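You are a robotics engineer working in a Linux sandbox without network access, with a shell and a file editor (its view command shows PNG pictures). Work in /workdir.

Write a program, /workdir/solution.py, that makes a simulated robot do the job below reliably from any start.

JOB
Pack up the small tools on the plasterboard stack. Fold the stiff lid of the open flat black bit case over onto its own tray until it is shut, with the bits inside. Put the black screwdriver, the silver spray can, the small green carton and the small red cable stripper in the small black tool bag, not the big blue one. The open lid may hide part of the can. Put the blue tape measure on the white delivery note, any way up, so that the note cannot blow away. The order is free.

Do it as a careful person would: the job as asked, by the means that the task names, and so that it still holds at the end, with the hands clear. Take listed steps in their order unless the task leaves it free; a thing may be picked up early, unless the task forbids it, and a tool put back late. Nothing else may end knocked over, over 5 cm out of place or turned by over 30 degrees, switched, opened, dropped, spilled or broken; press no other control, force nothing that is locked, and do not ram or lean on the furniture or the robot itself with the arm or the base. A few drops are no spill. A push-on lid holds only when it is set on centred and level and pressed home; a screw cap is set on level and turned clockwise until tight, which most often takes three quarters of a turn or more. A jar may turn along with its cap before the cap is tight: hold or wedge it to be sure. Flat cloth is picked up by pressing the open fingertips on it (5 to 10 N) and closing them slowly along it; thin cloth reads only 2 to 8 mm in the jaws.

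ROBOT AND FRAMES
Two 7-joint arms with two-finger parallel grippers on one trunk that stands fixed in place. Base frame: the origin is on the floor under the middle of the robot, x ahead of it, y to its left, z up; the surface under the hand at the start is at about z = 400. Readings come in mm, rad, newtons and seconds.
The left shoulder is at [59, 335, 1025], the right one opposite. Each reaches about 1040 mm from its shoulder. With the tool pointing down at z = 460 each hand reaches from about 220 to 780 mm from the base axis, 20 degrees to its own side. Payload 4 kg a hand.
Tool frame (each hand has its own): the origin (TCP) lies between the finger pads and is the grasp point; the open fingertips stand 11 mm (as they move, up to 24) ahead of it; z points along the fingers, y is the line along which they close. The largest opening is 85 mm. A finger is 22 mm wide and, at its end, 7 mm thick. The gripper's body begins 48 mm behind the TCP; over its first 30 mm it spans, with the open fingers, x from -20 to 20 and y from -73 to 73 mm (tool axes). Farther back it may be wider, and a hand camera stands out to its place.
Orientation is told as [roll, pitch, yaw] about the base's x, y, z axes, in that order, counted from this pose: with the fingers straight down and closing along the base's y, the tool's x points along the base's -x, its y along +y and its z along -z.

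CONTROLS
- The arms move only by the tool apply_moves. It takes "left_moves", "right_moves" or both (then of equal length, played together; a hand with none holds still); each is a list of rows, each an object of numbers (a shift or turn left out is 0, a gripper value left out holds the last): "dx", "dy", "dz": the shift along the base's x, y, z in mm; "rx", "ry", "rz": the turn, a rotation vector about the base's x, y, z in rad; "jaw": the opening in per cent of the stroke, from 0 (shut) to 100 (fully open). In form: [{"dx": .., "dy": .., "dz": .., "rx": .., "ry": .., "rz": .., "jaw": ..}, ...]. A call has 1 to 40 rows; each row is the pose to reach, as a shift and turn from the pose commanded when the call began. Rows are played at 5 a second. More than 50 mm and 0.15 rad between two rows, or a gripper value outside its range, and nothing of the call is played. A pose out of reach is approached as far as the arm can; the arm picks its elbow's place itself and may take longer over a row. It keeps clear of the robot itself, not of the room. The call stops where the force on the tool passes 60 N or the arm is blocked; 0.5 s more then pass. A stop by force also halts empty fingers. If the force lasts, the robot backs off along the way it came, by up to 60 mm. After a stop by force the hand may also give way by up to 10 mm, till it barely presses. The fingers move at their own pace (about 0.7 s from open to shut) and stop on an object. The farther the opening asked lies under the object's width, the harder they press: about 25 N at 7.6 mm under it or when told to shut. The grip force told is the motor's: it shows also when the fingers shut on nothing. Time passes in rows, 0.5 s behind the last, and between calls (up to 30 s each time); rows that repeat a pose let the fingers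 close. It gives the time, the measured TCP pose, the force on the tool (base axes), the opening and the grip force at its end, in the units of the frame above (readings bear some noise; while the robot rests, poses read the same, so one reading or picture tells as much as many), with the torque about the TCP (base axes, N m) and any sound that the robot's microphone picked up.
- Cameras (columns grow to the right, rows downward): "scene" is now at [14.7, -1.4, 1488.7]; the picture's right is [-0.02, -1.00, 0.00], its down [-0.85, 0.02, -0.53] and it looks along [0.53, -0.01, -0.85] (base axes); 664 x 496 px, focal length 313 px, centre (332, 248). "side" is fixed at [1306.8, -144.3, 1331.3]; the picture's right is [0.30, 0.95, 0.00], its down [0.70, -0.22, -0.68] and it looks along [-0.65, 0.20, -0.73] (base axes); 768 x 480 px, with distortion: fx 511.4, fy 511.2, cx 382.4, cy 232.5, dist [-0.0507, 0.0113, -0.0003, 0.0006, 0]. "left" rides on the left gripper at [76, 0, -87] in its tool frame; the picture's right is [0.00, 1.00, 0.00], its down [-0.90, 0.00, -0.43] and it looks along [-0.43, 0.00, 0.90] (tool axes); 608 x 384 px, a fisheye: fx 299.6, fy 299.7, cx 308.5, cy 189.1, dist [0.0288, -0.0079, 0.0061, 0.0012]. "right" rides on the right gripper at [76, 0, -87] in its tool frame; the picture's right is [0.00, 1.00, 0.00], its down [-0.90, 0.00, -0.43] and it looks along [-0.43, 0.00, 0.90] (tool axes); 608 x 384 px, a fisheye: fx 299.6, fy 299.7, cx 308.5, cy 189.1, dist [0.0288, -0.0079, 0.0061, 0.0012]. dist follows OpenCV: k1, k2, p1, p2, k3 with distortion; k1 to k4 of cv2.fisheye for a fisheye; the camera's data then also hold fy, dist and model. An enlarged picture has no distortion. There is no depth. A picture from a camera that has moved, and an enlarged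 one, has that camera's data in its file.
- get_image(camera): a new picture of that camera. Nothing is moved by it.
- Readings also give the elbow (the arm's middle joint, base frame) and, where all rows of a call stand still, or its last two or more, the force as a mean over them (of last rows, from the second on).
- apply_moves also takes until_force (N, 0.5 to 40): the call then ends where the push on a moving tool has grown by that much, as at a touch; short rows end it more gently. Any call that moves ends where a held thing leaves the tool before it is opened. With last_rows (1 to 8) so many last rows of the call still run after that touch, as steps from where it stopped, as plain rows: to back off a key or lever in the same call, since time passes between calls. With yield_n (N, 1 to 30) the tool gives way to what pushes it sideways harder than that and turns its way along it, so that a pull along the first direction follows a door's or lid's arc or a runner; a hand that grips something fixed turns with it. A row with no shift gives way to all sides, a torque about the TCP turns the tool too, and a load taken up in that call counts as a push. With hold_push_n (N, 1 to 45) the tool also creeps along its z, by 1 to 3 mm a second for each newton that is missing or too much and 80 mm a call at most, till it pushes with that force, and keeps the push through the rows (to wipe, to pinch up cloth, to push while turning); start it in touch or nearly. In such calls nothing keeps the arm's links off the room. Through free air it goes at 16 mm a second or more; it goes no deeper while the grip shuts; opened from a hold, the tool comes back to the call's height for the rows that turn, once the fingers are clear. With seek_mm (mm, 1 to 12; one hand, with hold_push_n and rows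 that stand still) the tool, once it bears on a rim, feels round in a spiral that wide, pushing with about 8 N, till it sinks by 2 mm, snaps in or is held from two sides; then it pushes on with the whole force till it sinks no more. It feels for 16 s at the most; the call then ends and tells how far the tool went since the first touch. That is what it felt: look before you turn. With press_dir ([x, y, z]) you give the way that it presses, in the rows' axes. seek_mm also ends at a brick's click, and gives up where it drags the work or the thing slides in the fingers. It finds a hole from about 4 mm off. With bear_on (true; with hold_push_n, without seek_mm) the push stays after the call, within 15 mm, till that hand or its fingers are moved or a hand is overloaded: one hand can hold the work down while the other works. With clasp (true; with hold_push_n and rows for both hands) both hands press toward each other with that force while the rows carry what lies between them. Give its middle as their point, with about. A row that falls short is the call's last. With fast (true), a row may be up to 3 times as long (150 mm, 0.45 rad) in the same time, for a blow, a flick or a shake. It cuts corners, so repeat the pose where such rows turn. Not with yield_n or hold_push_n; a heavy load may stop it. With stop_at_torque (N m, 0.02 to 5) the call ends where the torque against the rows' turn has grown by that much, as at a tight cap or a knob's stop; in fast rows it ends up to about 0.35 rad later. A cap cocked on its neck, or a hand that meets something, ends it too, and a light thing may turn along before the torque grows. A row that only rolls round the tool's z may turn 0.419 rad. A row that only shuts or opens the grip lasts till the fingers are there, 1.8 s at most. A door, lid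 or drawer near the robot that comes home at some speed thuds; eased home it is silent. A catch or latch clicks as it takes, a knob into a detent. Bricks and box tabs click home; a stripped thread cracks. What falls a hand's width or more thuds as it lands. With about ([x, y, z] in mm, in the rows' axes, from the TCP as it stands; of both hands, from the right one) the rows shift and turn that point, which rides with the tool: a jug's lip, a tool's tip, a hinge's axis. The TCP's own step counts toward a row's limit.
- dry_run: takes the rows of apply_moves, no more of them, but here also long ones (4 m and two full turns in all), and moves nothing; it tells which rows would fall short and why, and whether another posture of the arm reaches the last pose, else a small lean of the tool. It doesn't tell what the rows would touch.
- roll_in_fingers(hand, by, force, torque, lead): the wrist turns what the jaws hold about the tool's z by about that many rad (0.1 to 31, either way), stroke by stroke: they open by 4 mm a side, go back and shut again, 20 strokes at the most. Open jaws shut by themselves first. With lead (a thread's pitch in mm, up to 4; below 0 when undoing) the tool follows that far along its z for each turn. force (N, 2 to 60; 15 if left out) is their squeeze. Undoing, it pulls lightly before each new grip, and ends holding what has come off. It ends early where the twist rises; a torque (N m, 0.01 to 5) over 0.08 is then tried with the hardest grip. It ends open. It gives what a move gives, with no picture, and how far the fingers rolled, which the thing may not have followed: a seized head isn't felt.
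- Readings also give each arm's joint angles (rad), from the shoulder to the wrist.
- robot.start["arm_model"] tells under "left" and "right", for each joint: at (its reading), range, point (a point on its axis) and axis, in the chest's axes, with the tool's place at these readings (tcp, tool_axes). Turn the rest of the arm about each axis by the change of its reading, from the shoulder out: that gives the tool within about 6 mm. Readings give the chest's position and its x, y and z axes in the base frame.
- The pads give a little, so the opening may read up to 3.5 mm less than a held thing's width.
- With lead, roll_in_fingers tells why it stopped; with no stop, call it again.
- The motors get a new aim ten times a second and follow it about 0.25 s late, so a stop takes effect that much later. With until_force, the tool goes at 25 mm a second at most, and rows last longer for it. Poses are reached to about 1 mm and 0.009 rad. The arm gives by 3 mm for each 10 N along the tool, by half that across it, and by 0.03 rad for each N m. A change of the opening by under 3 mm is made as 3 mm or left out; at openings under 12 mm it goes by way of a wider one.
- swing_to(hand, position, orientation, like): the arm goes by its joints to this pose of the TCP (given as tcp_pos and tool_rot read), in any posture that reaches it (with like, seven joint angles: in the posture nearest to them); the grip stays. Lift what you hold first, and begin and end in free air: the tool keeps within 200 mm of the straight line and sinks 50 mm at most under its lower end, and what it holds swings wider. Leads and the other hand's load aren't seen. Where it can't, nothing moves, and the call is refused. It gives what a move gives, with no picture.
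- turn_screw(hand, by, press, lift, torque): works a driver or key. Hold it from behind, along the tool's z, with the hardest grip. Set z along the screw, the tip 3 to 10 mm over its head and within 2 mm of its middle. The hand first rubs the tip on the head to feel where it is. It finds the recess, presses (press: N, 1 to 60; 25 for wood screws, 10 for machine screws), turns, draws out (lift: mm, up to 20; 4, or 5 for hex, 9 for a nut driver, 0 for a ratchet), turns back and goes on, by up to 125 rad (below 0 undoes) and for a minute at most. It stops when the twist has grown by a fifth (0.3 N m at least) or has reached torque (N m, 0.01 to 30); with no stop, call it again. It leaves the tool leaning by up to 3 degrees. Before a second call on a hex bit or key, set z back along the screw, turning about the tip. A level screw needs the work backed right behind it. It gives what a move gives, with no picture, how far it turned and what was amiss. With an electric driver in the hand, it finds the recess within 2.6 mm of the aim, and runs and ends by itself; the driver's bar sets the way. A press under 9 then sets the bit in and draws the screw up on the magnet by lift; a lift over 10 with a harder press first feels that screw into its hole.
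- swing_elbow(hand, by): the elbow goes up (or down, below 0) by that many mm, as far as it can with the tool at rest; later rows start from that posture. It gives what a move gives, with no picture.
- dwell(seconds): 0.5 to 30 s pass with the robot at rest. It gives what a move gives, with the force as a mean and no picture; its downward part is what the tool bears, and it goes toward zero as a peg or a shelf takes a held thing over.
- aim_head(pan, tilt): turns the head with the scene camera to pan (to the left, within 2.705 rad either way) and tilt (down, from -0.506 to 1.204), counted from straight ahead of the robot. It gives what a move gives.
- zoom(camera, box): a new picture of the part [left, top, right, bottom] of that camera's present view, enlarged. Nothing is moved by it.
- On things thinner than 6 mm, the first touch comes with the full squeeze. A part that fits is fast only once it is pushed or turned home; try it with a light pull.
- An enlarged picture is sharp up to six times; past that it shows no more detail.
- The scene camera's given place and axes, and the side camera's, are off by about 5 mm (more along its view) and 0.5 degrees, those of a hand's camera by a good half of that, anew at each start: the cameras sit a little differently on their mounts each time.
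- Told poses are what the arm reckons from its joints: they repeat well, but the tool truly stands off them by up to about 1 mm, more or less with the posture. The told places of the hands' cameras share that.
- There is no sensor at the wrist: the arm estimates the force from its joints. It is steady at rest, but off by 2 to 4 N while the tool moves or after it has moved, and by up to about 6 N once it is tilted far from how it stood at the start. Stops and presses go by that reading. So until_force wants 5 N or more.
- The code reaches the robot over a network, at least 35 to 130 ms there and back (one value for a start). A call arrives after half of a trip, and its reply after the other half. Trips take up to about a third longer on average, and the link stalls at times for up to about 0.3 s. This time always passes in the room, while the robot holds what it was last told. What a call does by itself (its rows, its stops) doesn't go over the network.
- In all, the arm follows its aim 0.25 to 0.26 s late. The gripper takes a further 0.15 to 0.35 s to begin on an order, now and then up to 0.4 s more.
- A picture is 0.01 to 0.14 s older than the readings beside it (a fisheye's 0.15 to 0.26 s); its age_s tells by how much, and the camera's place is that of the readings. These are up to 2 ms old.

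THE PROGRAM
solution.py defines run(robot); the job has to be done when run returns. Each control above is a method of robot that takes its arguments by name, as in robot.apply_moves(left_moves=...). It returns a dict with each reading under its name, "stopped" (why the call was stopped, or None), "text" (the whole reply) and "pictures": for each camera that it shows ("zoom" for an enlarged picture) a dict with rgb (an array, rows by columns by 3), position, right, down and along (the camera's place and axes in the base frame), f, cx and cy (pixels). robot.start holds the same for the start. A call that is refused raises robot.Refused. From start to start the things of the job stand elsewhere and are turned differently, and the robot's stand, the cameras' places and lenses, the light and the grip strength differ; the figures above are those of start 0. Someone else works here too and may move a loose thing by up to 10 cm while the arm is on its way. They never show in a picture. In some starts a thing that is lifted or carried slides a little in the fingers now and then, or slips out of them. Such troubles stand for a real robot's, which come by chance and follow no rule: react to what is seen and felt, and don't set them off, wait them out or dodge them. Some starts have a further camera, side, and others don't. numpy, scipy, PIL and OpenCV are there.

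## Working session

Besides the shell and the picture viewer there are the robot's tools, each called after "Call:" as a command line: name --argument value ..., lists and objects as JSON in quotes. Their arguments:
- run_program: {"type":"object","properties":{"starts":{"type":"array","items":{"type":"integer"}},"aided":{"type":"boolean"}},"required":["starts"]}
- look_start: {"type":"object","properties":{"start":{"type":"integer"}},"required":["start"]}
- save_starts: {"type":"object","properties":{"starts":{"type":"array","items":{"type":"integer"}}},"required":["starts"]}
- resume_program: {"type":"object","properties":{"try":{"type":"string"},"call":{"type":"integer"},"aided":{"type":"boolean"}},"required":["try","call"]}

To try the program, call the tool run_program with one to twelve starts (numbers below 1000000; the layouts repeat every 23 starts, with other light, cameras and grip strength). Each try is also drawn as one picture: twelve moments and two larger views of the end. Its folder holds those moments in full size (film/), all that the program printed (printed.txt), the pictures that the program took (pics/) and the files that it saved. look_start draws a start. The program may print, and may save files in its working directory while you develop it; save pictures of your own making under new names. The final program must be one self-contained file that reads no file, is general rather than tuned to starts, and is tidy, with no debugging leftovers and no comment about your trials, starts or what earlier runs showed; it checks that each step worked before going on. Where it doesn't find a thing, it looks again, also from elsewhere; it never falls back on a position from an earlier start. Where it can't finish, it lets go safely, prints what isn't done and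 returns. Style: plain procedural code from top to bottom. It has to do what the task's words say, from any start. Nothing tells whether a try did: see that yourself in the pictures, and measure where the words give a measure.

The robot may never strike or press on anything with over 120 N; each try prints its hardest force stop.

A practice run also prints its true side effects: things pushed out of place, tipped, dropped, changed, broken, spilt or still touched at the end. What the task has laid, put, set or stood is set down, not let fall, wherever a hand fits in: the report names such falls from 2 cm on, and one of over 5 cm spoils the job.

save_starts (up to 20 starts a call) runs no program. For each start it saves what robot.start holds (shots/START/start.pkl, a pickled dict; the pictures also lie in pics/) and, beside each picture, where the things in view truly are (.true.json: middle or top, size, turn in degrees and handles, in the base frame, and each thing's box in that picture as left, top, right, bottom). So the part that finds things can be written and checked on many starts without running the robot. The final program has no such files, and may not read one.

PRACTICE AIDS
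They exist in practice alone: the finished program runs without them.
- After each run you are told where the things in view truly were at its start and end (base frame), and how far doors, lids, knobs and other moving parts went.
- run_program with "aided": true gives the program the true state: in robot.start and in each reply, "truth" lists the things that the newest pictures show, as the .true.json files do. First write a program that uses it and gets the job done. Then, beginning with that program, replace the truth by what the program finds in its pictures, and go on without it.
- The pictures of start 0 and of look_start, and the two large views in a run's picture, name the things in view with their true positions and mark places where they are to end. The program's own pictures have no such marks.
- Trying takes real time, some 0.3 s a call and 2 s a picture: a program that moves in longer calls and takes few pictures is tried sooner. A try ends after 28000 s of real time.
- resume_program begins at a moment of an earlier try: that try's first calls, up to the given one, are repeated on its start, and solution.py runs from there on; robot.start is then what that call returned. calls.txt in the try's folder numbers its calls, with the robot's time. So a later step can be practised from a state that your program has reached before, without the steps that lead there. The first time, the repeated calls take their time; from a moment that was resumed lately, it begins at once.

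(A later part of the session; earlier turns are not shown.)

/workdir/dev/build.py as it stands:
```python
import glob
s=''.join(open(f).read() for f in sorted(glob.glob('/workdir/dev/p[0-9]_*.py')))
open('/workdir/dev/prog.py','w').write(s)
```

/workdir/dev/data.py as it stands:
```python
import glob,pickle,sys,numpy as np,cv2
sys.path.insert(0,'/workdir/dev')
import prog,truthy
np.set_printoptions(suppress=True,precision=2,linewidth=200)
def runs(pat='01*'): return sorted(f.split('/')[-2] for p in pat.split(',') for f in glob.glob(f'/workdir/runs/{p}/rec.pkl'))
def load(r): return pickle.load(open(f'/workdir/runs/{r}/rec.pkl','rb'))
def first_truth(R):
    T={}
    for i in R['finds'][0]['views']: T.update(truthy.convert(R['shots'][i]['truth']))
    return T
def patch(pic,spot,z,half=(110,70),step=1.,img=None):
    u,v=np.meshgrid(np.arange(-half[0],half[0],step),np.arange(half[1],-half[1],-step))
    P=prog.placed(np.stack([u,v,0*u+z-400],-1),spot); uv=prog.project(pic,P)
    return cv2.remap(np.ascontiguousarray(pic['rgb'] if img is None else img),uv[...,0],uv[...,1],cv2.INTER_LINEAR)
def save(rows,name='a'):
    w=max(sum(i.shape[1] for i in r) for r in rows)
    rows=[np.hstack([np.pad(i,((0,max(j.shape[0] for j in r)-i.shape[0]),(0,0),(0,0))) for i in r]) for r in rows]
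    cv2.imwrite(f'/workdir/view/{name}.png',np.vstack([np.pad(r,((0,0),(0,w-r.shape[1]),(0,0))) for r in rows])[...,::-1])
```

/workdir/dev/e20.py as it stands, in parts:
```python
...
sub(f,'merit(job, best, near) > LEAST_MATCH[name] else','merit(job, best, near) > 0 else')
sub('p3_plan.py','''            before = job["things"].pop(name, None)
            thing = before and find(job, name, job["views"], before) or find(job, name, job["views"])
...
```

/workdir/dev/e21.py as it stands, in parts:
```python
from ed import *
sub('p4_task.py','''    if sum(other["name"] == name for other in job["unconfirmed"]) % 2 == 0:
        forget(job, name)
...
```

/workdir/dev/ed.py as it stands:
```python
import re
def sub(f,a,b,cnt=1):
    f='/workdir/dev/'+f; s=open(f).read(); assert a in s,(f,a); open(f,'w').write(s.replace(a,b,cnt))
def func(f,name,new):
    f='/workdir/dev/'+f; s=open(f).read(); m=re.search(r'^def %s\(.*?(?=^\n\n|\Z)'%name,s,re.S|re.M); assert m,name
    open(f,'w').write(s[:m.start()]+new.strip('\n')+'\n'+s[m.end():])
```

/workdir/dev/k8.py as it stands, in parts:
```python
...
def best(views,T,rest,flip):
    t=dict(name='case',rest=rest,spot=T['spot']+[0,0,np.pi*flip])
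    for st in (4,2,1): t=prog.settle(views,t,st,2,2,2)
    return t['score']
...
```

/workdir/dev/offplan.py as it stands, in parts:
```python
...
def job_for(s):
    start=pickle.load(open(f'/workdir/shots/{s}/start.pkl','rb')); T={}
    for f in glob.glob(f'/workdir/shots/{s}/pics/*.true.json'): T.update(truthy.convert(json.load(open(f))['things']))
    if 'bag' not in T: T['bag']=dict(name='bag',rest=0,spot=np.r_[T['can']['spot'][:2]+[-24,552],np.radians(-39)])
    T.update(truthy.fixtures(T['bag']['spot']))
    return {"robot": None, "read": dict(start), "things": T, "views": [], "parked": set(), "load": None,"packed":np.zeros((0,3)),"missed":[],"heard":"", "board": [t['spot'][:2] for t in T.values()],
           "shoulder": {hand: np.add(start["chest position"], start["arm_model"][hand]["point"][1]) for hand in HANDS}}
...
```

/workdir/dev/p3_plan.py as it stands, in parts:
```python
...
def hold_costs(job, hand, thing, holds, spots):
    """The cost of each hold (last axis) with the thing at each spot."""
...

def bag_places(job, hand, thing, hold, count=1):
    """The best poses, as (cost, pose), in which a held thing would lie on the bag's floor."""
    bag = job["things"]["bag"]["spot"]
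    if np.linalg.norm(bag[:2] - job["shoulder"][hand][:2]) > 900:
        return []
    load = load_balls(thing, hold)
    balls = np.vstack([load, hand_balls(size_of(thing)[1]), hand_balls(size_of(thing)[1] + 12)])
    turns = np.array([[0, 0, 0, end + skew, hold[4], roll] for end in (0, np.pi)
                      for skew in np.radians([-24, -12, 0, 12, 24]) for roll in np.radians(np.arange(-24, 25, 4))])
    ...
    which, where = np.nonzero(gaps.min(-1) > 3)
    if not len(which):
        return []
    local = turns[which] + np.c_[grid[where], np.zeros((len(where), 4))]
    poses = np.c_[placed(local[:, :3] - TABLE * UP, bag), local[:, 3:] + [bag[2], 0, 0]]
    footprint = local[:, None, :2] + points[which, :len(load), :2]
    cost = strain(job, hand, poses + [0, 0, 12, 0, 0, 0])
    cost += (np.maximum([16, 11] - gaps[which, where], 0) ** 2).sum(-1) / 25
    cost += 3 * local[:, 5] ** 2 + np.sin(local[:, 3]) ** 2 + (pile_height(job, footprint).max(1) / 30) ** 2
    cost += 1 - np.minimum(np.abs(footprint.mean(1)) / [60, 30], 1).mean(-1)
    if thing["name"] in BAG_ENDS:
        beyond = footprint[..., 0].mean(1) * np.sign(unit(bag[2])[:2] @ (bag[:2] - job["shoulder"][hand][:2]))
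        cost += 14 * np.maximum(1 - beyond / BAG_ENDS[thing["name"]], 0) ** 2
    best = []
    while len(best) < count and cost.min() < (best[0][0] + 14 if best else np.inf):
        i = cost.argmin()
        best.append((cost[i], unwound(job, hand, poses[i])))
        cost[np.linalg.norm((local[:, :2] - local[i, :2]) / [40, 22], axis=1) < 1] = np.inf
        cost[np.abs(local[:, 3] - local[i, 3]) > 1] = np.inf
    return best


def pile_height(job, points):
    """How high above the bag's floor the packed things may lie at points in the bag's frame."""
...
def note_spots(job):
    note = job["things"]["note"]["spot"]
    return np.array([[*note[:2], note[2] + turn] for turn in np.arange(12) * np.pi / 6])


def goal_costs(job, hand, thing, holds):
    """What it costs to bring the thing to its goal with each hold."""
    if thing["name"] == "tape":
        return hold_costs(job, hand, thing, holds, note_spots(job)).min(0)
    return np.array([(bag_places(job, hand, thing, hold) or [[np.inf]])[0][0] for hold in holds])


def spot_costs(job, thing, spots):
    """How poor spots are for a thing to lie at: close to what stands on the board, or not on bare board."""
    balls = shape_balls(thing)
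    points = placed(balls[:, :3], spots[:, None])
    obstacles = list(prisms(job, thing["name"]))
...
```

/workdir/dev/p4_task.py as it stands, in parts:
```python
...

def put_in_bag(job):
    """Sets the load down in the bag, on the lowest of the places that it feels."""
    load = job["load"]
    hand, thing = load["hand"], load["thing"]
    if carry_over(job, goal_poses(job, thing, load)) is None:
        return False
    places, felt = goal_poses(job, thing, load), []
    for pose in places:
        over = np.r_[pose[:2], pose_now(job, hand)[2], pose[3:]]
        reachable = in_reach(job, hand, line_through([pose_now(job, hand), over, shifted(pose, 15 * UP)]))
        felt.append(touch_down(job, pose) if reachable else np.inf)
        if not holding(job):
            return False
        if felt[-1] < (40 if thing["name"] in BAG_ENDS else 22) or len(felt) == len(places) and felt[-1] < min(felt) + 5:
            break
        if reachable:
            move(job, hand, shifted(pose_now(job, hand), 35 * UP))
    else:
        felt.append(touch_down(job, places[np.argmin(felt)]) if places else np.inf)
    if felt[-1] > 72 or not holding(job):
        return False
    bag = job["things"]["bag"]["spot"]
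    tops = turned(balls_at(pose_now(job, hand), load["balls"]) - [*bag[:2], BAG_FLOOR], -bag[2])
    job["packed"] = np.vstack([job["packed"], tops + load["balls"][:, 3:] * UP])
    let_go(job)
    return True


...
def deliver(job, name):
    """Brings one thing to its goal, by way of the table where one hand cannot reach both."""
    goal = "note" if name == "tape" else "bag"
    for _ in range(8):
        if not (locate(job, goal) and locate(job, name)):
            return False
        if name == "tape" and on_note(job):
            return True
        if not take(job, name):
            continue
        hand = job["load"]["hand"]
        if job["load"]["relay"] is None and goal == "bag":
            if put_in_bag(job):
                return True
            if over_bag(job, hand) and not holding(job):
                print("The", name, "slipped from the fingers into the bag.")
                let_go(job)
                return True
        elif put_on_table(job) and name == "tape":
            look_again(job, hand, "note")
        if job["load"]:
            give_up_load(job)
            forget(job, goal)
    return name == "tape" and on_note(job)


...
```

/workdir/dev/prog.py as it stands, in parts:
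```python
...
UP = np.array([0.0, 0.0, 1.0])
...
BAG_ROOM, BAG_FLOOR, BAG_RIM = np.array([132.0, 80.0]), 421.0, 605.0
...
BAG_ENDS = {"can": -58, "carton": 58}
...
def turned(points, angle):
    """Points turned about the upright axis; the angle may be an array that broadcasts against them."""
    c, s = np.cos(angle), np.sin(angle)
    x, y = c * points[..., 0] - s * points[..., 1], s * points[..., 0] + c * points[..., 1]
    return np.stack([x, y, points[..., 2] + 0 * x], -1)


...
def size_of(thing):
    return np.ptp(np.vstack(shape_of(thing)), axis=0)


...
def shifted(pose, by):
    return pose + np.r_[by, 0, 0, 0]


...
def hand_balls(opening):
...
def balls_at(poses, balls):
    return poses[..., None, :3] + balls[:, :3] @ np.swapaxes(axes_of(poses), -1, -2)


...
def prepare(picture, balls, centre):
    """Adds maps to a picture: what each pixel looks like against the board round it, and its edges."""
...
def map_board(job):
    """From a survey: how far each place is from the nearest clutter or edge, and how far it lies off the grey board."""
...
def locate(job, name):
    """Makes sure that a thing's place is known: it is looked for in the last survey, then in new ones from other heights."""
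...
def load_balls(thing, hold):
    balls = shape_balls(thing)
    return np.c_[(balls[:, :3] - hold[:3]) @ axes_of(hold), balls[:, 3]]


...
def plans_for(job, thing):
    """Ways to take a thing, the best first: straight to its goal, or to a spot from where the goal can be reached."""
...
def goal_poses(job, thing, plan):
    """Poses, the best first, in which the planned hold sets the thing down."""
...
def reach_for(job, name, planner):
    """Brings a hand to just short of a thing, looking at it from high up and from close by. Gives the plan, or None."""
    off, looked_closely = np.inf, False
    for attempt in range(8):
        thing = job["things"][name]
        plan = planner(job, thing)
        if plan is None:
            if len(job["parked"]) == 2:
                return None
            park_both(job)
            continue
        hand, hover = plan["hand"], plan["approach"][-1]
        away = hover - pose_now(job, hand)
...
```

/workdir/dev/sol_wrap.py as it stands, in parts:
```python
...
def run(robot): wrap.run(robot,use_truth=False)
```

```bash
cd /workdir; cat > dev/lg2.sh <<'EOF'
# lg2.sh run 'from' 'to' : detailed log without surveys
sed -n "/$2/,/$3/p" $1/log.txt | grep -v -e "find [a-z ]* \[[0-9]*, " -e '> choose_p' | sed 's/array//g; s/np.float64//g; s/ J \[[^]]*\]//; s/[][(),]//g; s/  */ /g; s/apply //; s/; the commanded.*//' | awk '/> survey/{s=1} /< survey/{s=0} !s' | cut -c1-170
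EOF
bash dev/lg2.sh runs/022_start71 '> deliver stripper' '< give_up' | tail -22; echo; bash dev/lg2.sh runs/022_start66 '> deliver carton' '< give_up' | tail -14; echo;  bash dev/lg2.sh runs/022_start66 '> deliver screw' '< take' | tail -12; echo; bash dev/lg2.sh runs/022_start72 '> deliver stripper' '< deliver' | tail -16;  bash dev/lg2.sh runs/022_start72 '> deliver can' '< deliver' | tail -16
```

```text
 dry: left hand would fall short: row 16 17 18 19 20 21 22 23 24 25 26 row 16: joint 7 at its end 1 is at the shoulder; short by 3.0 mm and 1.449 rad; another post
 dry: left hand would fall short: row 16 17 18 19 20 21 22 23 row 16: joint 7 at its end 1 is at the shoulder; short by 3.0 mm and 1.361 rad; another posture of the a
 dry: left hand would fall short: row 16 17 18 19 20 21 22 row 16: joint 7 at its end 1 is at the shoulder; short by 3.0 mm and 1.344 rad; another posture of the arm r
 dry: left hand would fall short: row 16 17 18 19 20 21 22 23 24 25 26 27 row 16: joint 7 at its end 1 is at the shoulder; short by 3.0 mm and 1.414 rad; another 
 < carry_over None cpu 0.1
 < put_in_bag False cpu 0.1
 > give_up_load
 > put_on_table
 > carry_over
 #107 176s left n=6 479.0 413.0 475.0 w 29.9 26.3 F -0.6 0.1 -1.0
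 < carry_over 478.29 413.6 429.81 -1.83 0.14 0. cpu 0.0
 #108 177s left n=2 478.0 414.0 475.0 w 29.9 25.9 F -0.8 -0.1 -1.0
 > touch_down
 #109 178s left n=3 478.0 414.0 475.0 w 29.9 25.9 F -0.7 0.2 -0.6
 #110 182s left n=21 478.0 414.0 430.0 w 29.9 25.8 F -0.5 0.8 1.1 stopped in row 17 left hand: the force on the tool changed by as much as was asked
 < touch_down 0.39234672252780456 cpu 0.0
 #111 184s left n=1 478.0 414.0 430.0 w 43.9 0.2 F -0.5 0.8 0.8
 #112 186s left n=6 478.0 414.0 530.0 w 43.9 0.1 F -0.2 0.7 0.2
 #113 187s left n=1 478.0 413.0 530.0 w 85.3 0.1 F -0.8 0.4 -0.2
 find stripper 20 481.31 421.53 1.31 0 0.53 true 479. 420. -1.83 0 0.1s
 < put_on_table True cpu 0.3
 < give_up_load None cpu 0.4

 #309 637s right n=5 484.0 -343.0 463.0 w 49.2 26.2 F 1.1 0.2 -3.7
 < take True cpu 12.7
 > put_on_table
 > carry_over
 #311 640s right n=26 448.0 -99.0 546.0 w 40.0 0.0 F 0.8 -0.4 0.0 stopped in row 15 right hand: the held thing left the tool
 < carry_over None cpu 0.0
 < put_on_table False cpu 0.0
 > give_up_load
 > put_down_here
 #312 641s right n=1 448.0 -98.0 547.0 w 61.9 0.1 F 0.9 0.2 0.3
 #313 643s right n=6 448.0 -99.0 646.0 w 61.9 0.1 F -0.4 1.2 -1.4
 #314 644s right n=1 447.0 -99.0 646.0 w 85.2 0.0 F -0.3 1.3 -1.4
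 < put_down_here None cpu 0.0
 < give_up_load None cpu 0.0

 find screwdriver 16 568.26 169.02 5.36 0 0.38 true 564. 169. -0.96 0 0.3s
 < choose_plan 'left' 1.1 -53.62 0. 27.03 0. 0.14 0.0 None cpu 0.6
 #71 141s left n=1 535.0 213.0 550.0 w 59.2 0.1 F 1.0 -1.3 0.4
 #72 142s left n=4 536.0 212.0 460.0 w 59.2 0.1 F 1.0 -1.1 -1.0
 find screwdriver 17 565.81 169.02 5.34 0 0.32 true 564. 169. -0.96 0 0.3s
 #74 145s left n=8 536.0 212.0 428.0 w 59.2 0.0 F -0.5 -1.7 -0.2
 #75 146s left n=1 536.0 212.0 428.0 w 33.6 30.5 F -0.5 -1.7 0.1
 #76 148s left n=5 537.0 212.0 454.0 w 21.1 0.0 F -0.9 -1.8 -1.4 stopped in row 5 left hand: the held thing left the tool
 #77 149s left n=1 537.0 212.0 454.0 w 43.2 0.1 F -0.9 -1.9 -1.4
 #78 151s left n=6 537.0 212.0 554.0 w 43.2 0.1 F 0.2 -1.8 -1.6
 #79 152s left n=1 537.0 212.0 554.0 w 85.2 0.0 F -0.1 -1.7 -1.5
 < take False cpu 2.2

 #99 186s left n=1 764.0 138.0 428.0 w 30.0 34.2 F -0.9 0.2 0.2
 #100 188s left n=5 764.0 137.0 456.0 w 30.0 34.1 F -1.0 -0.2 -0.9
 < take True cpu 4.0
 > put_in_bag
 > carry_over
 #102 191s left n=14 856.0 394.0 680.0 w 30.0 34.4 F -0.6 0.0 -1.7
 < carry_over 855.28 392.99 450.98 -0.54 0.37 0.28 cpu 0.0
 > touch_down
 #104 199s left n=35 855.0 392.0 518.0 w 30.0 33.9 F -0.5 -1.4 0.8
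 #105 200s left n=29 856.0 392.0 518.0 w 30.0 34.2 F -1.4 -0.6 -0.1 stopped in row 2 left hand: the force on the tool changed by as much as was asked
 < touch_down 67.32208196585464 cpu 0.0
 #106 201s left n=1 854.0 392.0 518.0 w 44.0 0.0 F 0.1 -0.9 -1.2
 #107 203s left n=7 855.0 392.0 657.0 w 44.0 0.2 F -0.1 0.4 -1.4
 #108 204s left n=1 855.0 392.0 656.0 w 85.3 0.1 F -0.9 -0.1 -2.0
 < put_in_bag True cpu 0.1
 < deliver True cpu 4.1
 #156 331s left n=1 621.0 108.0 433.0 w 51.6 30.9 F 0.1 -0.5 -0.9
 #157 333s left n=5 622.0 110.0 459.0 w 51.6 31.0 F 0.4 -1.3 -2.8
 < take True cpu 14.8
 > put_in_bag
 > carry_over
 #159 338s left n=21 847.0 402.0 687.0 w 51.6 30.7 F 0.0 -0.2 -2.9
 < carry_over 847.44 401.71 457.96 -0.53 0.26 0.35 cpu 0.0
 > touch_down
 #161 346s left n=35 847.0 401.0 523.0 w 51.6 30.2 F -0.2 -0.8 -2.2
 #162 348s left n=28 847.0 400.0 510.0 w 51.6 29.7 F -1.5 -2.2 -2.5 stopped in row 7 left hand: the force on the tool changed by as much as was asked
 < touch_down 51.73728427634836 cpu 0.0
 #163 349s left n=1 848.0 402.0 510.0 w 65.6 0.1 F -0.2 -0.1 -1.3
 #164 351s left n=7 847.0 402.0 659.0 w 65.6 0.1 F -0.9 -0.3 -1.9
 #165 352s left n=1 847.0 402.0 659.0 w 85.3 0.1 F -0.9 -0.2 -1.9
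 < put_in_bag True cpu 0.1
 < deliver True cpu 29.6
```

```bash
cd /workdir/dev; for p in '014*,015*,019*,020*' '021*,022*'; do python3 k6.py "$p" | python3 -c "
import sys,re,numpy as np
D={}
for l in sys.stdin:
    for n,td,e in re.findall(r'(\w+) +td +(-?\d+) end +(-?\d+)',l): D.setdefault(n,[]).append((int(td),int(e)))
for n,v in D.items():
    v=np.array(v); print(n,len(v),'td',np.sort(v[:,0])[::-1][:8],'med',np.median(v[:,0]),'drop',np.sort(v[:,0]-v[:,1])[::-1][:8])
"; done; cat offplan.py | head -40; grep -h "fall" ../runs/0*/*.txt 2>/dev/null | grep -v "would fall" | head; ls ../runs/018_start32
```

```text
import sys,pickle,json,glob,time; sys.path.insert(0,'/workdir/dev')
from prog import *
import truthy
np.set_printoptions(suppress=True,precision=2,linewidth=200)
def job_for(s):
    start=pickle.load(open(f'/workdir/shots/{s}/start.pkl','rb')); T={}
    for f in glob.glob(f'/workdir/shots/{s}/pics/*.true.json'): T.update(truthy.convert(json.load(open(f))['things']))
    if 'bag' not in T: T['bag']=dict(name='bag',rest=0,spot=np.r_[T['can']['spot'][:2]+[-24,552],np.radians(-39)])
    T.update(truthy.fixtures(T['bag']['spot']))
    return {"robot": None, "read": dict(start), "things": T, "views": [], "parked": set(), "load": None,"packed":np.zeros((0,3)),"missed":[],"heard":"", "board": [t['spot'][:2] for t in T.values()],
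           "shoulder": {hand: np.add(start["chest position"], start["arm_model"][hand]["point"][1]) for hand in HANDS}}
if __name__=='__main__':
  for s in map(int,sys.argv[1:]):
    job=job_for(s); job['parked']={'left','right'}; import prog; prog.in_reach=lambda *a:True; p=choose_fold(job,job['things']['case']); print('==',s,p['hand'],round(p['cost'],1),p['path'][0],p['path'][-1]); job['things']['case']['rest']=6
    for n in ("tape", "screwdriver", "stripper", "carton", "can"):
        t0=time.time(); th=job['things'][n]; P=plans_for(job,th)
        if not P: print(n,'NONE'); continue
        p=P[0]; g=goal_poses(job,th,p)[0]; bag=job['things']['bag']['spot']; gr=p['grasp']
        print(f"{n[:6]:6} {p['hand']:5} {p['cost']:.1f} n={len(P)}",p['hold'][[0,2,3,4]],gr[5].round(2),'relay' if p['relay'] is not None else '',p['relay'][0] if p['relay'] is not None else np.r_[turned(g[:3]-bag*[1,1,0],-bag[2]),wrap(g[3]-bag[2]),g[4:]],(way_out(job,th,p['hold'],gr)[1]-gr)[:2].round(),f'{time.time()-t0:.1f}s')
        if n=='tape': th['spot']=job['things']['note']['spot']
        else: job['things'].pop(n)
calls.txt
film
film.png
l.png
pics
printed.txt
solution.py
```

```bash
cd /workdir/dev; cat k6.py | head -20; for p in '014*,015*,019*,020*' '021*,022*'; do python3 k6.py "$p" > /tmp/o.txt; python3 - <<'EOF'
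import re,numpy as np
D={}
for l in open('/tmp/o.txt'):
    for n,td,e in re.findall(r'(\w+) +td +(-?\d+) end +(-?\d+)',l): D.setdefault(n,[]).append((int(td),int(e)))
for n,v in D.items():
    v=np.array(v); print(n,len(v),'td',np.sort(v[:,0])[::-1][:8],'med',np.median(v[:,0]),'drop',np.sort(v[:,0]-v[:,1])[::-1][:8])
EOF
done; head -3 /tmp/o.txt
```

```text
import sys,glob,pickle,re,numpy as np
sys.path.insert(0,'/workdir/dev'); import prog
N={'flat screwdriver':('scre',15.5),'silicone spray can':('can',26),'cable stripper':('stri',13),'panel pins box':('cart',20)}
for r in sorted(sum((glob.glob('/workdir/runs/'+p) for p in sys.argv[1:]),[])):
    try: R=pickle.load(open(r+'/rec.pkl','rb'))
    except Exception: continue
    last={}; bag=None
    for s in R['shots']:
        for t in s['truth'] or []:
            if t['name'] in N: last[t['name']]=t
            if t['name']=='small tool bag' and 'top' in t: bag=t
    td={}; cur=None
    for l in open(r+'/log.txt'):
        m=re.search(r'> deliver (\w+)',l)
        if m: cur=m.group(1)[:4]
        m=re.search(r'< touch_down (\S+)',l)
        if m: td[cur]=float(m.group(1))
    out=[]
    for n,(k,h) in N.items():
        t=last.get(n)
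```

```bash
cd /workdir/dev; cat > k17.py <<'EOF'
import re,numpy as np,subprocess,sys
D={}
for l in subprocess.run(['python3','k6.py',*sys.argv[1:]],capture_output=True,text=True).stdout.split('\n'):
    for n,td,e in re.findall(r'(\w+) +td +(-?\d+) end +(-?\d+)',l): D.setdefault(n,[]).append((int(td),int(e)))
for n,v in D.items():
    v=np.array(v); print(n,len(v),'td',np.sort(v[:,0])[::-1][:8],'med',np.median(v[:,0]),'drop',np.sort(v[:,0]-v[:,1])[::-1][:8])
EOF
python3 k17.py '014*' '015*' '019*' '020*'; echo; python3 k17.py '021*' '022*'; grep -n "left_moves\|right_moves" ../runs/018_start32/calls.txt | tail -3 | cut -c1-200
```

```text
scre 29 td [37 36 30 30 30 30 30 29] med 28.0 drop [24 22 22 22 21 19 19 18]
can 29 td [57 57 55 54 53 52 51 51] med 39.0 drop [48 39 38 37 37 37 35 34]
stri 29 td [41 32 32 31 30 29 29 29] med 25.0 drop [41 30 30 30 29 29 27 27]
cart 29 td [68 64 63 62 62 62 55 54] med 43.0 drop [47 35 29 28 26 26 24 24]

scre 24 td [29 28 28 27 26 26 26 24] med 22.5 drop [23 22 21 16 16 13 12 12]
can 22 td [56 56 52 46 40 39 39 38] med 30.5 drop [44 43 37 23 18 16 13 13]
stri 24 td [67 58 57 40 39 39 37 36] med 34.0 drop [53 35 33 32 32 32 32 30]
cart 24 td [59 55 52 49 48 48 48 46] med 40.5 drop [38 22 20 19 17 16 14 13]
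```

```bash
cd /workdir/dev; cat > k18.py <<'EOF'
"offline packing with a crude model of the bag's contents; env X overrides prog"
from data import *
from prog import *
import multiprocessing as mp,os,offplan
cv2.setNumThreads(1)
exec(os.environ.get('X',''),vars(prog))
def content(flip):
    B=[[u,22,16,15] for u in range(-120,80,8)]+[[u,v,28,17] for u in(92,100) for v in range(-10,60,8)]+[[u,v,9,8] for u in range(-110,100,8) for v in(-56,-44)]
    return np.array(B,float)
def one(a):
    s,seed=a; job=offplan.job_for(s); job['parked']={'left','right'}; g=np.random.default_rng(seed)
    r=[r for r in runs('019*,02*') if int(r.split('start')[1])%23==s][0]; R=load(r)
    job['views']=[prepare(x['picture'],x['balls'],x['centre']) for x in R['shots'][:6]]; map_board(job)
    T=job['things']; T['case']['rest']=6; T['tape']['spot']=T['note']['spot']; true=T['bag']['spot'].copy(); T['bag']['spot']=true+turned(np.r_[4+2*g.normal(),3*g.normal(),0],true[2])+[0,0,-.03+.02*g.normal()]
    S=content(0); out=[]
    for n in ORDER:
        th=T[n]; relays=0
        for _ in range(3):
            P=prog.plans_for(job,th)
            if not P or P[0]['relay'] is None: break
            th['spot']=P[0]['relay'][0]; relays+=1
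        if not P or P[0]['relay'] is not None: out.append((99,relays,0,0)); continue
        p=P[0]; places=prog.goal_poses(job,th,p); load_=load_balls(th,p['hold']); B=np.vstack([load_,hand_balls(size_of(th)[1])]); felt=[]
        for pose in places:
            q=turned(balls_at(pose,B)-[*true[:2],BAG_FLOOR],-true[2]); d=np.linalg.norm(q[:,None,:2]-S[:,:2],axis=-1); rr=B[:,3:]+S[:,3]
            felt.append(max(0,np.where(d<rr,S[:,2]+np.sqrt(np.maximum(rr**2-d**2,0))-q[:,2:],0).max()))
            if felt[-1]<(40 if n in BAG_ENDS else 22): break
        k=int(np.argmin(felt)); pose=shifted(places[k],felt[k]*UP); bag=T['bag']['spot']
        job['packed']=np.vstack([job['packed'],turned(balls_at(pose,load_)-[*bag[:2],BAG_FLOOR],-bag[2])+load_[:,3:]*UP])
        S=np.vstack([S,np.c_[turned(balls_at(pose,load_)-[*true[:2],BAG_FLOOR+min(8,felt[k])],-true[2]),load_[:,3]]]); out.append((felt[k],relays,len(places),p['cost'])); T.pop(n)
    return out
ORDER=os.environ.get('O','screwdriver,stripper,can,carton').split(',')
if __name__=='__main__':
    with mp.Pool(2) as p: O=np.array(p.map(one,[(s,s) for s in range(23)],1))
    for i,n in enumerate(ORDER): print(f'{n[:4]:4}',O[:,i,0].round().astype(int),'mean %.0f relays %d places'%(O[:,i,0].mean(),O[:,i,1].sum()),np.bincount(O[:,i,2].astype(int)))
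EOF
time python3 k18.py
```

```text
scre [31 38 18 31 31 17 12 31 39 31 31 31 41 28 31 17 31 31 37 31 31 31 41] mean 30 relays 0 places [0 5 7 8 1 0 2]
stri [41 30 17 50 16 26 29 37 31 51 44 32 44 31 41 15 30 52 13 28 55 35 31] mean 34 relays 0 places [ 0  1  3  3  2  3 11]
can  [53 42 31 68 54 38 45 53 62 70 51 53 60 47 53 31 49 71 58 50 68 52 45] mean 52 relays 19 places [0 7 5 4 7]
cart [45 63 44 63 45 44 39 45 57 67 64 48 58 86 45 32 47 68 45 89 45 50 64] mean 54 relays 5 places [0 4 5 7 2 3 2]
real	4m27.178s
user	8m14.615s
sys	0m23.387s
```

```bash
cd /workdir/dev; cp p3_plan.py old/p3_022.py; cat > e22.py <<'EOF'
from ed import *
f='p3_plan.py'
func(f,'goal_costs','''
def goal_costs(job, hand, thing, holds):
    """What it costs to bring the thing to its goal with each hold; in the bag, spare places count too."""
    if thing["name"] == "tape":
        return hold_costs(job, hand, thing, holds, note_spots(job)).min(0)
    costs = np.full((len(holds), 3), np.inf)
    for row, hold in zip(costs, holds):
        places = bag_places(job, hand, thing, hold, 3)
        row[:len(places)] = [cost for cost, _ in places]
    return np.minimum(costs, costs[:, :1] + 14) @ [0.5, 0.3, 0.2]
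''')
sub(f,'(pile_height(job, footprint).max(1) / 30) ** 2','(pile_height(job, footprint).max(1) / 27) ** 3')
sub(f,'def bag_places(job, hand, thing, hold, count=1):','def bag_places(job, hand, thing, hold, count):')
EOF
python3 e22.py; python3 build.py; time python3 k18.py
```

```text
scre [35 38 18 31 34 28 12 31 31 31 31 31 35 41 34 17 37 31 13 37 38 41 34] mean 31 relays 0 places [ 0  0  5 12  4  0  2]
stri [16 30 16 38 40 29 29 24 29 35 33 32 22 31 16 15 29 39 24 31 30 30 29] mean 28 relays 0 places [ 0  1  4  5  1  2 10]
can  [32 49 31 51 55 51 45 45 51 53 30 45 47 61 32 31 49 56 30 45 49 63 48] mean 46 relays 19 places [ 0  1  2  8 11  1]
cart [45 64 44 93 45 46 39 45 91 52 48 49 45 57 45 38 60 99 42 60 62 58 43] mean 55 relays 4 places [ 0  2 10 10  1]
real	5m9.327s
user	9m35.239s
sys	0m27.769s
```

```bash
cd /workdir/dev; cat > e23.py <<'EOF'
from ed import *
f='p3_plan.py'
sub(f,'cost += 14 * np.maximum(1 - beyond','cost += 25 * np.maximum(1 - beyond')
sub(f,'(best[0][0] + 14 if best','(best[0][0] + 25 if best')
EOF
python3 e23.py; python3 build.py; time python3 k18.py
```

```text
scre [35 38 18 31 34 28 12 31 31 31 31 31 35 41 34 17 37 31 13 37 38 41 34] mean 31 relays 0 places [ 0  0  5 12  4  0  2]
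stri [16 30 16 38 40 29 29 24 29 35 33 32 22 31 16 15 29 39 24 31 30 30 29] mean 28 relays 0 places [ 0  1  2  5  1  2 12]
can  [32 49 31 53 55 49 43 45 53 53 48 44 46 63 51 31 49 56 30 45 49 63 48] mean 47 relays 19 places [ 0  4  1  5 11  2]
cart [ 45  64  44  55  45  43  43  45  48  52  55  45  45  61  45  38  60  53  42  60  62 105  43] mean 52 relays 5 places [ 0  4 10  6  2  1]
real	5m10.252s
user	9m29.952s
sys	0m25.572s
```

```bash
cd /workdir/dev; cat > e24.py <<'EOF'
from ed import *
f='p4_task.py'
sub(f,'''def put_in_bag(job):
    """Sets the load down in the bag, on the lowest of the places that it feels."""''','''def put_in_bag(job, highest):
    """Sets the load down on the lowest of the places that it feels in the bag, unless that is too high over its floor."""''')
sub(f,'if felt[-1] > 72 or','if felt[-1] > highest or')
sub(f,'''    for _ in range(8):
        if not (locate(job, goal)''','''    for attempt in range(8):
        if not (locate(job, goal)''')
sub(f,'if put_in_bag(job):','if put_in_bag(job, max(72, 50 + 10 * attempt)):')
EOF
python3 e24.py; python3 build.py
```

```text
(no output)
```

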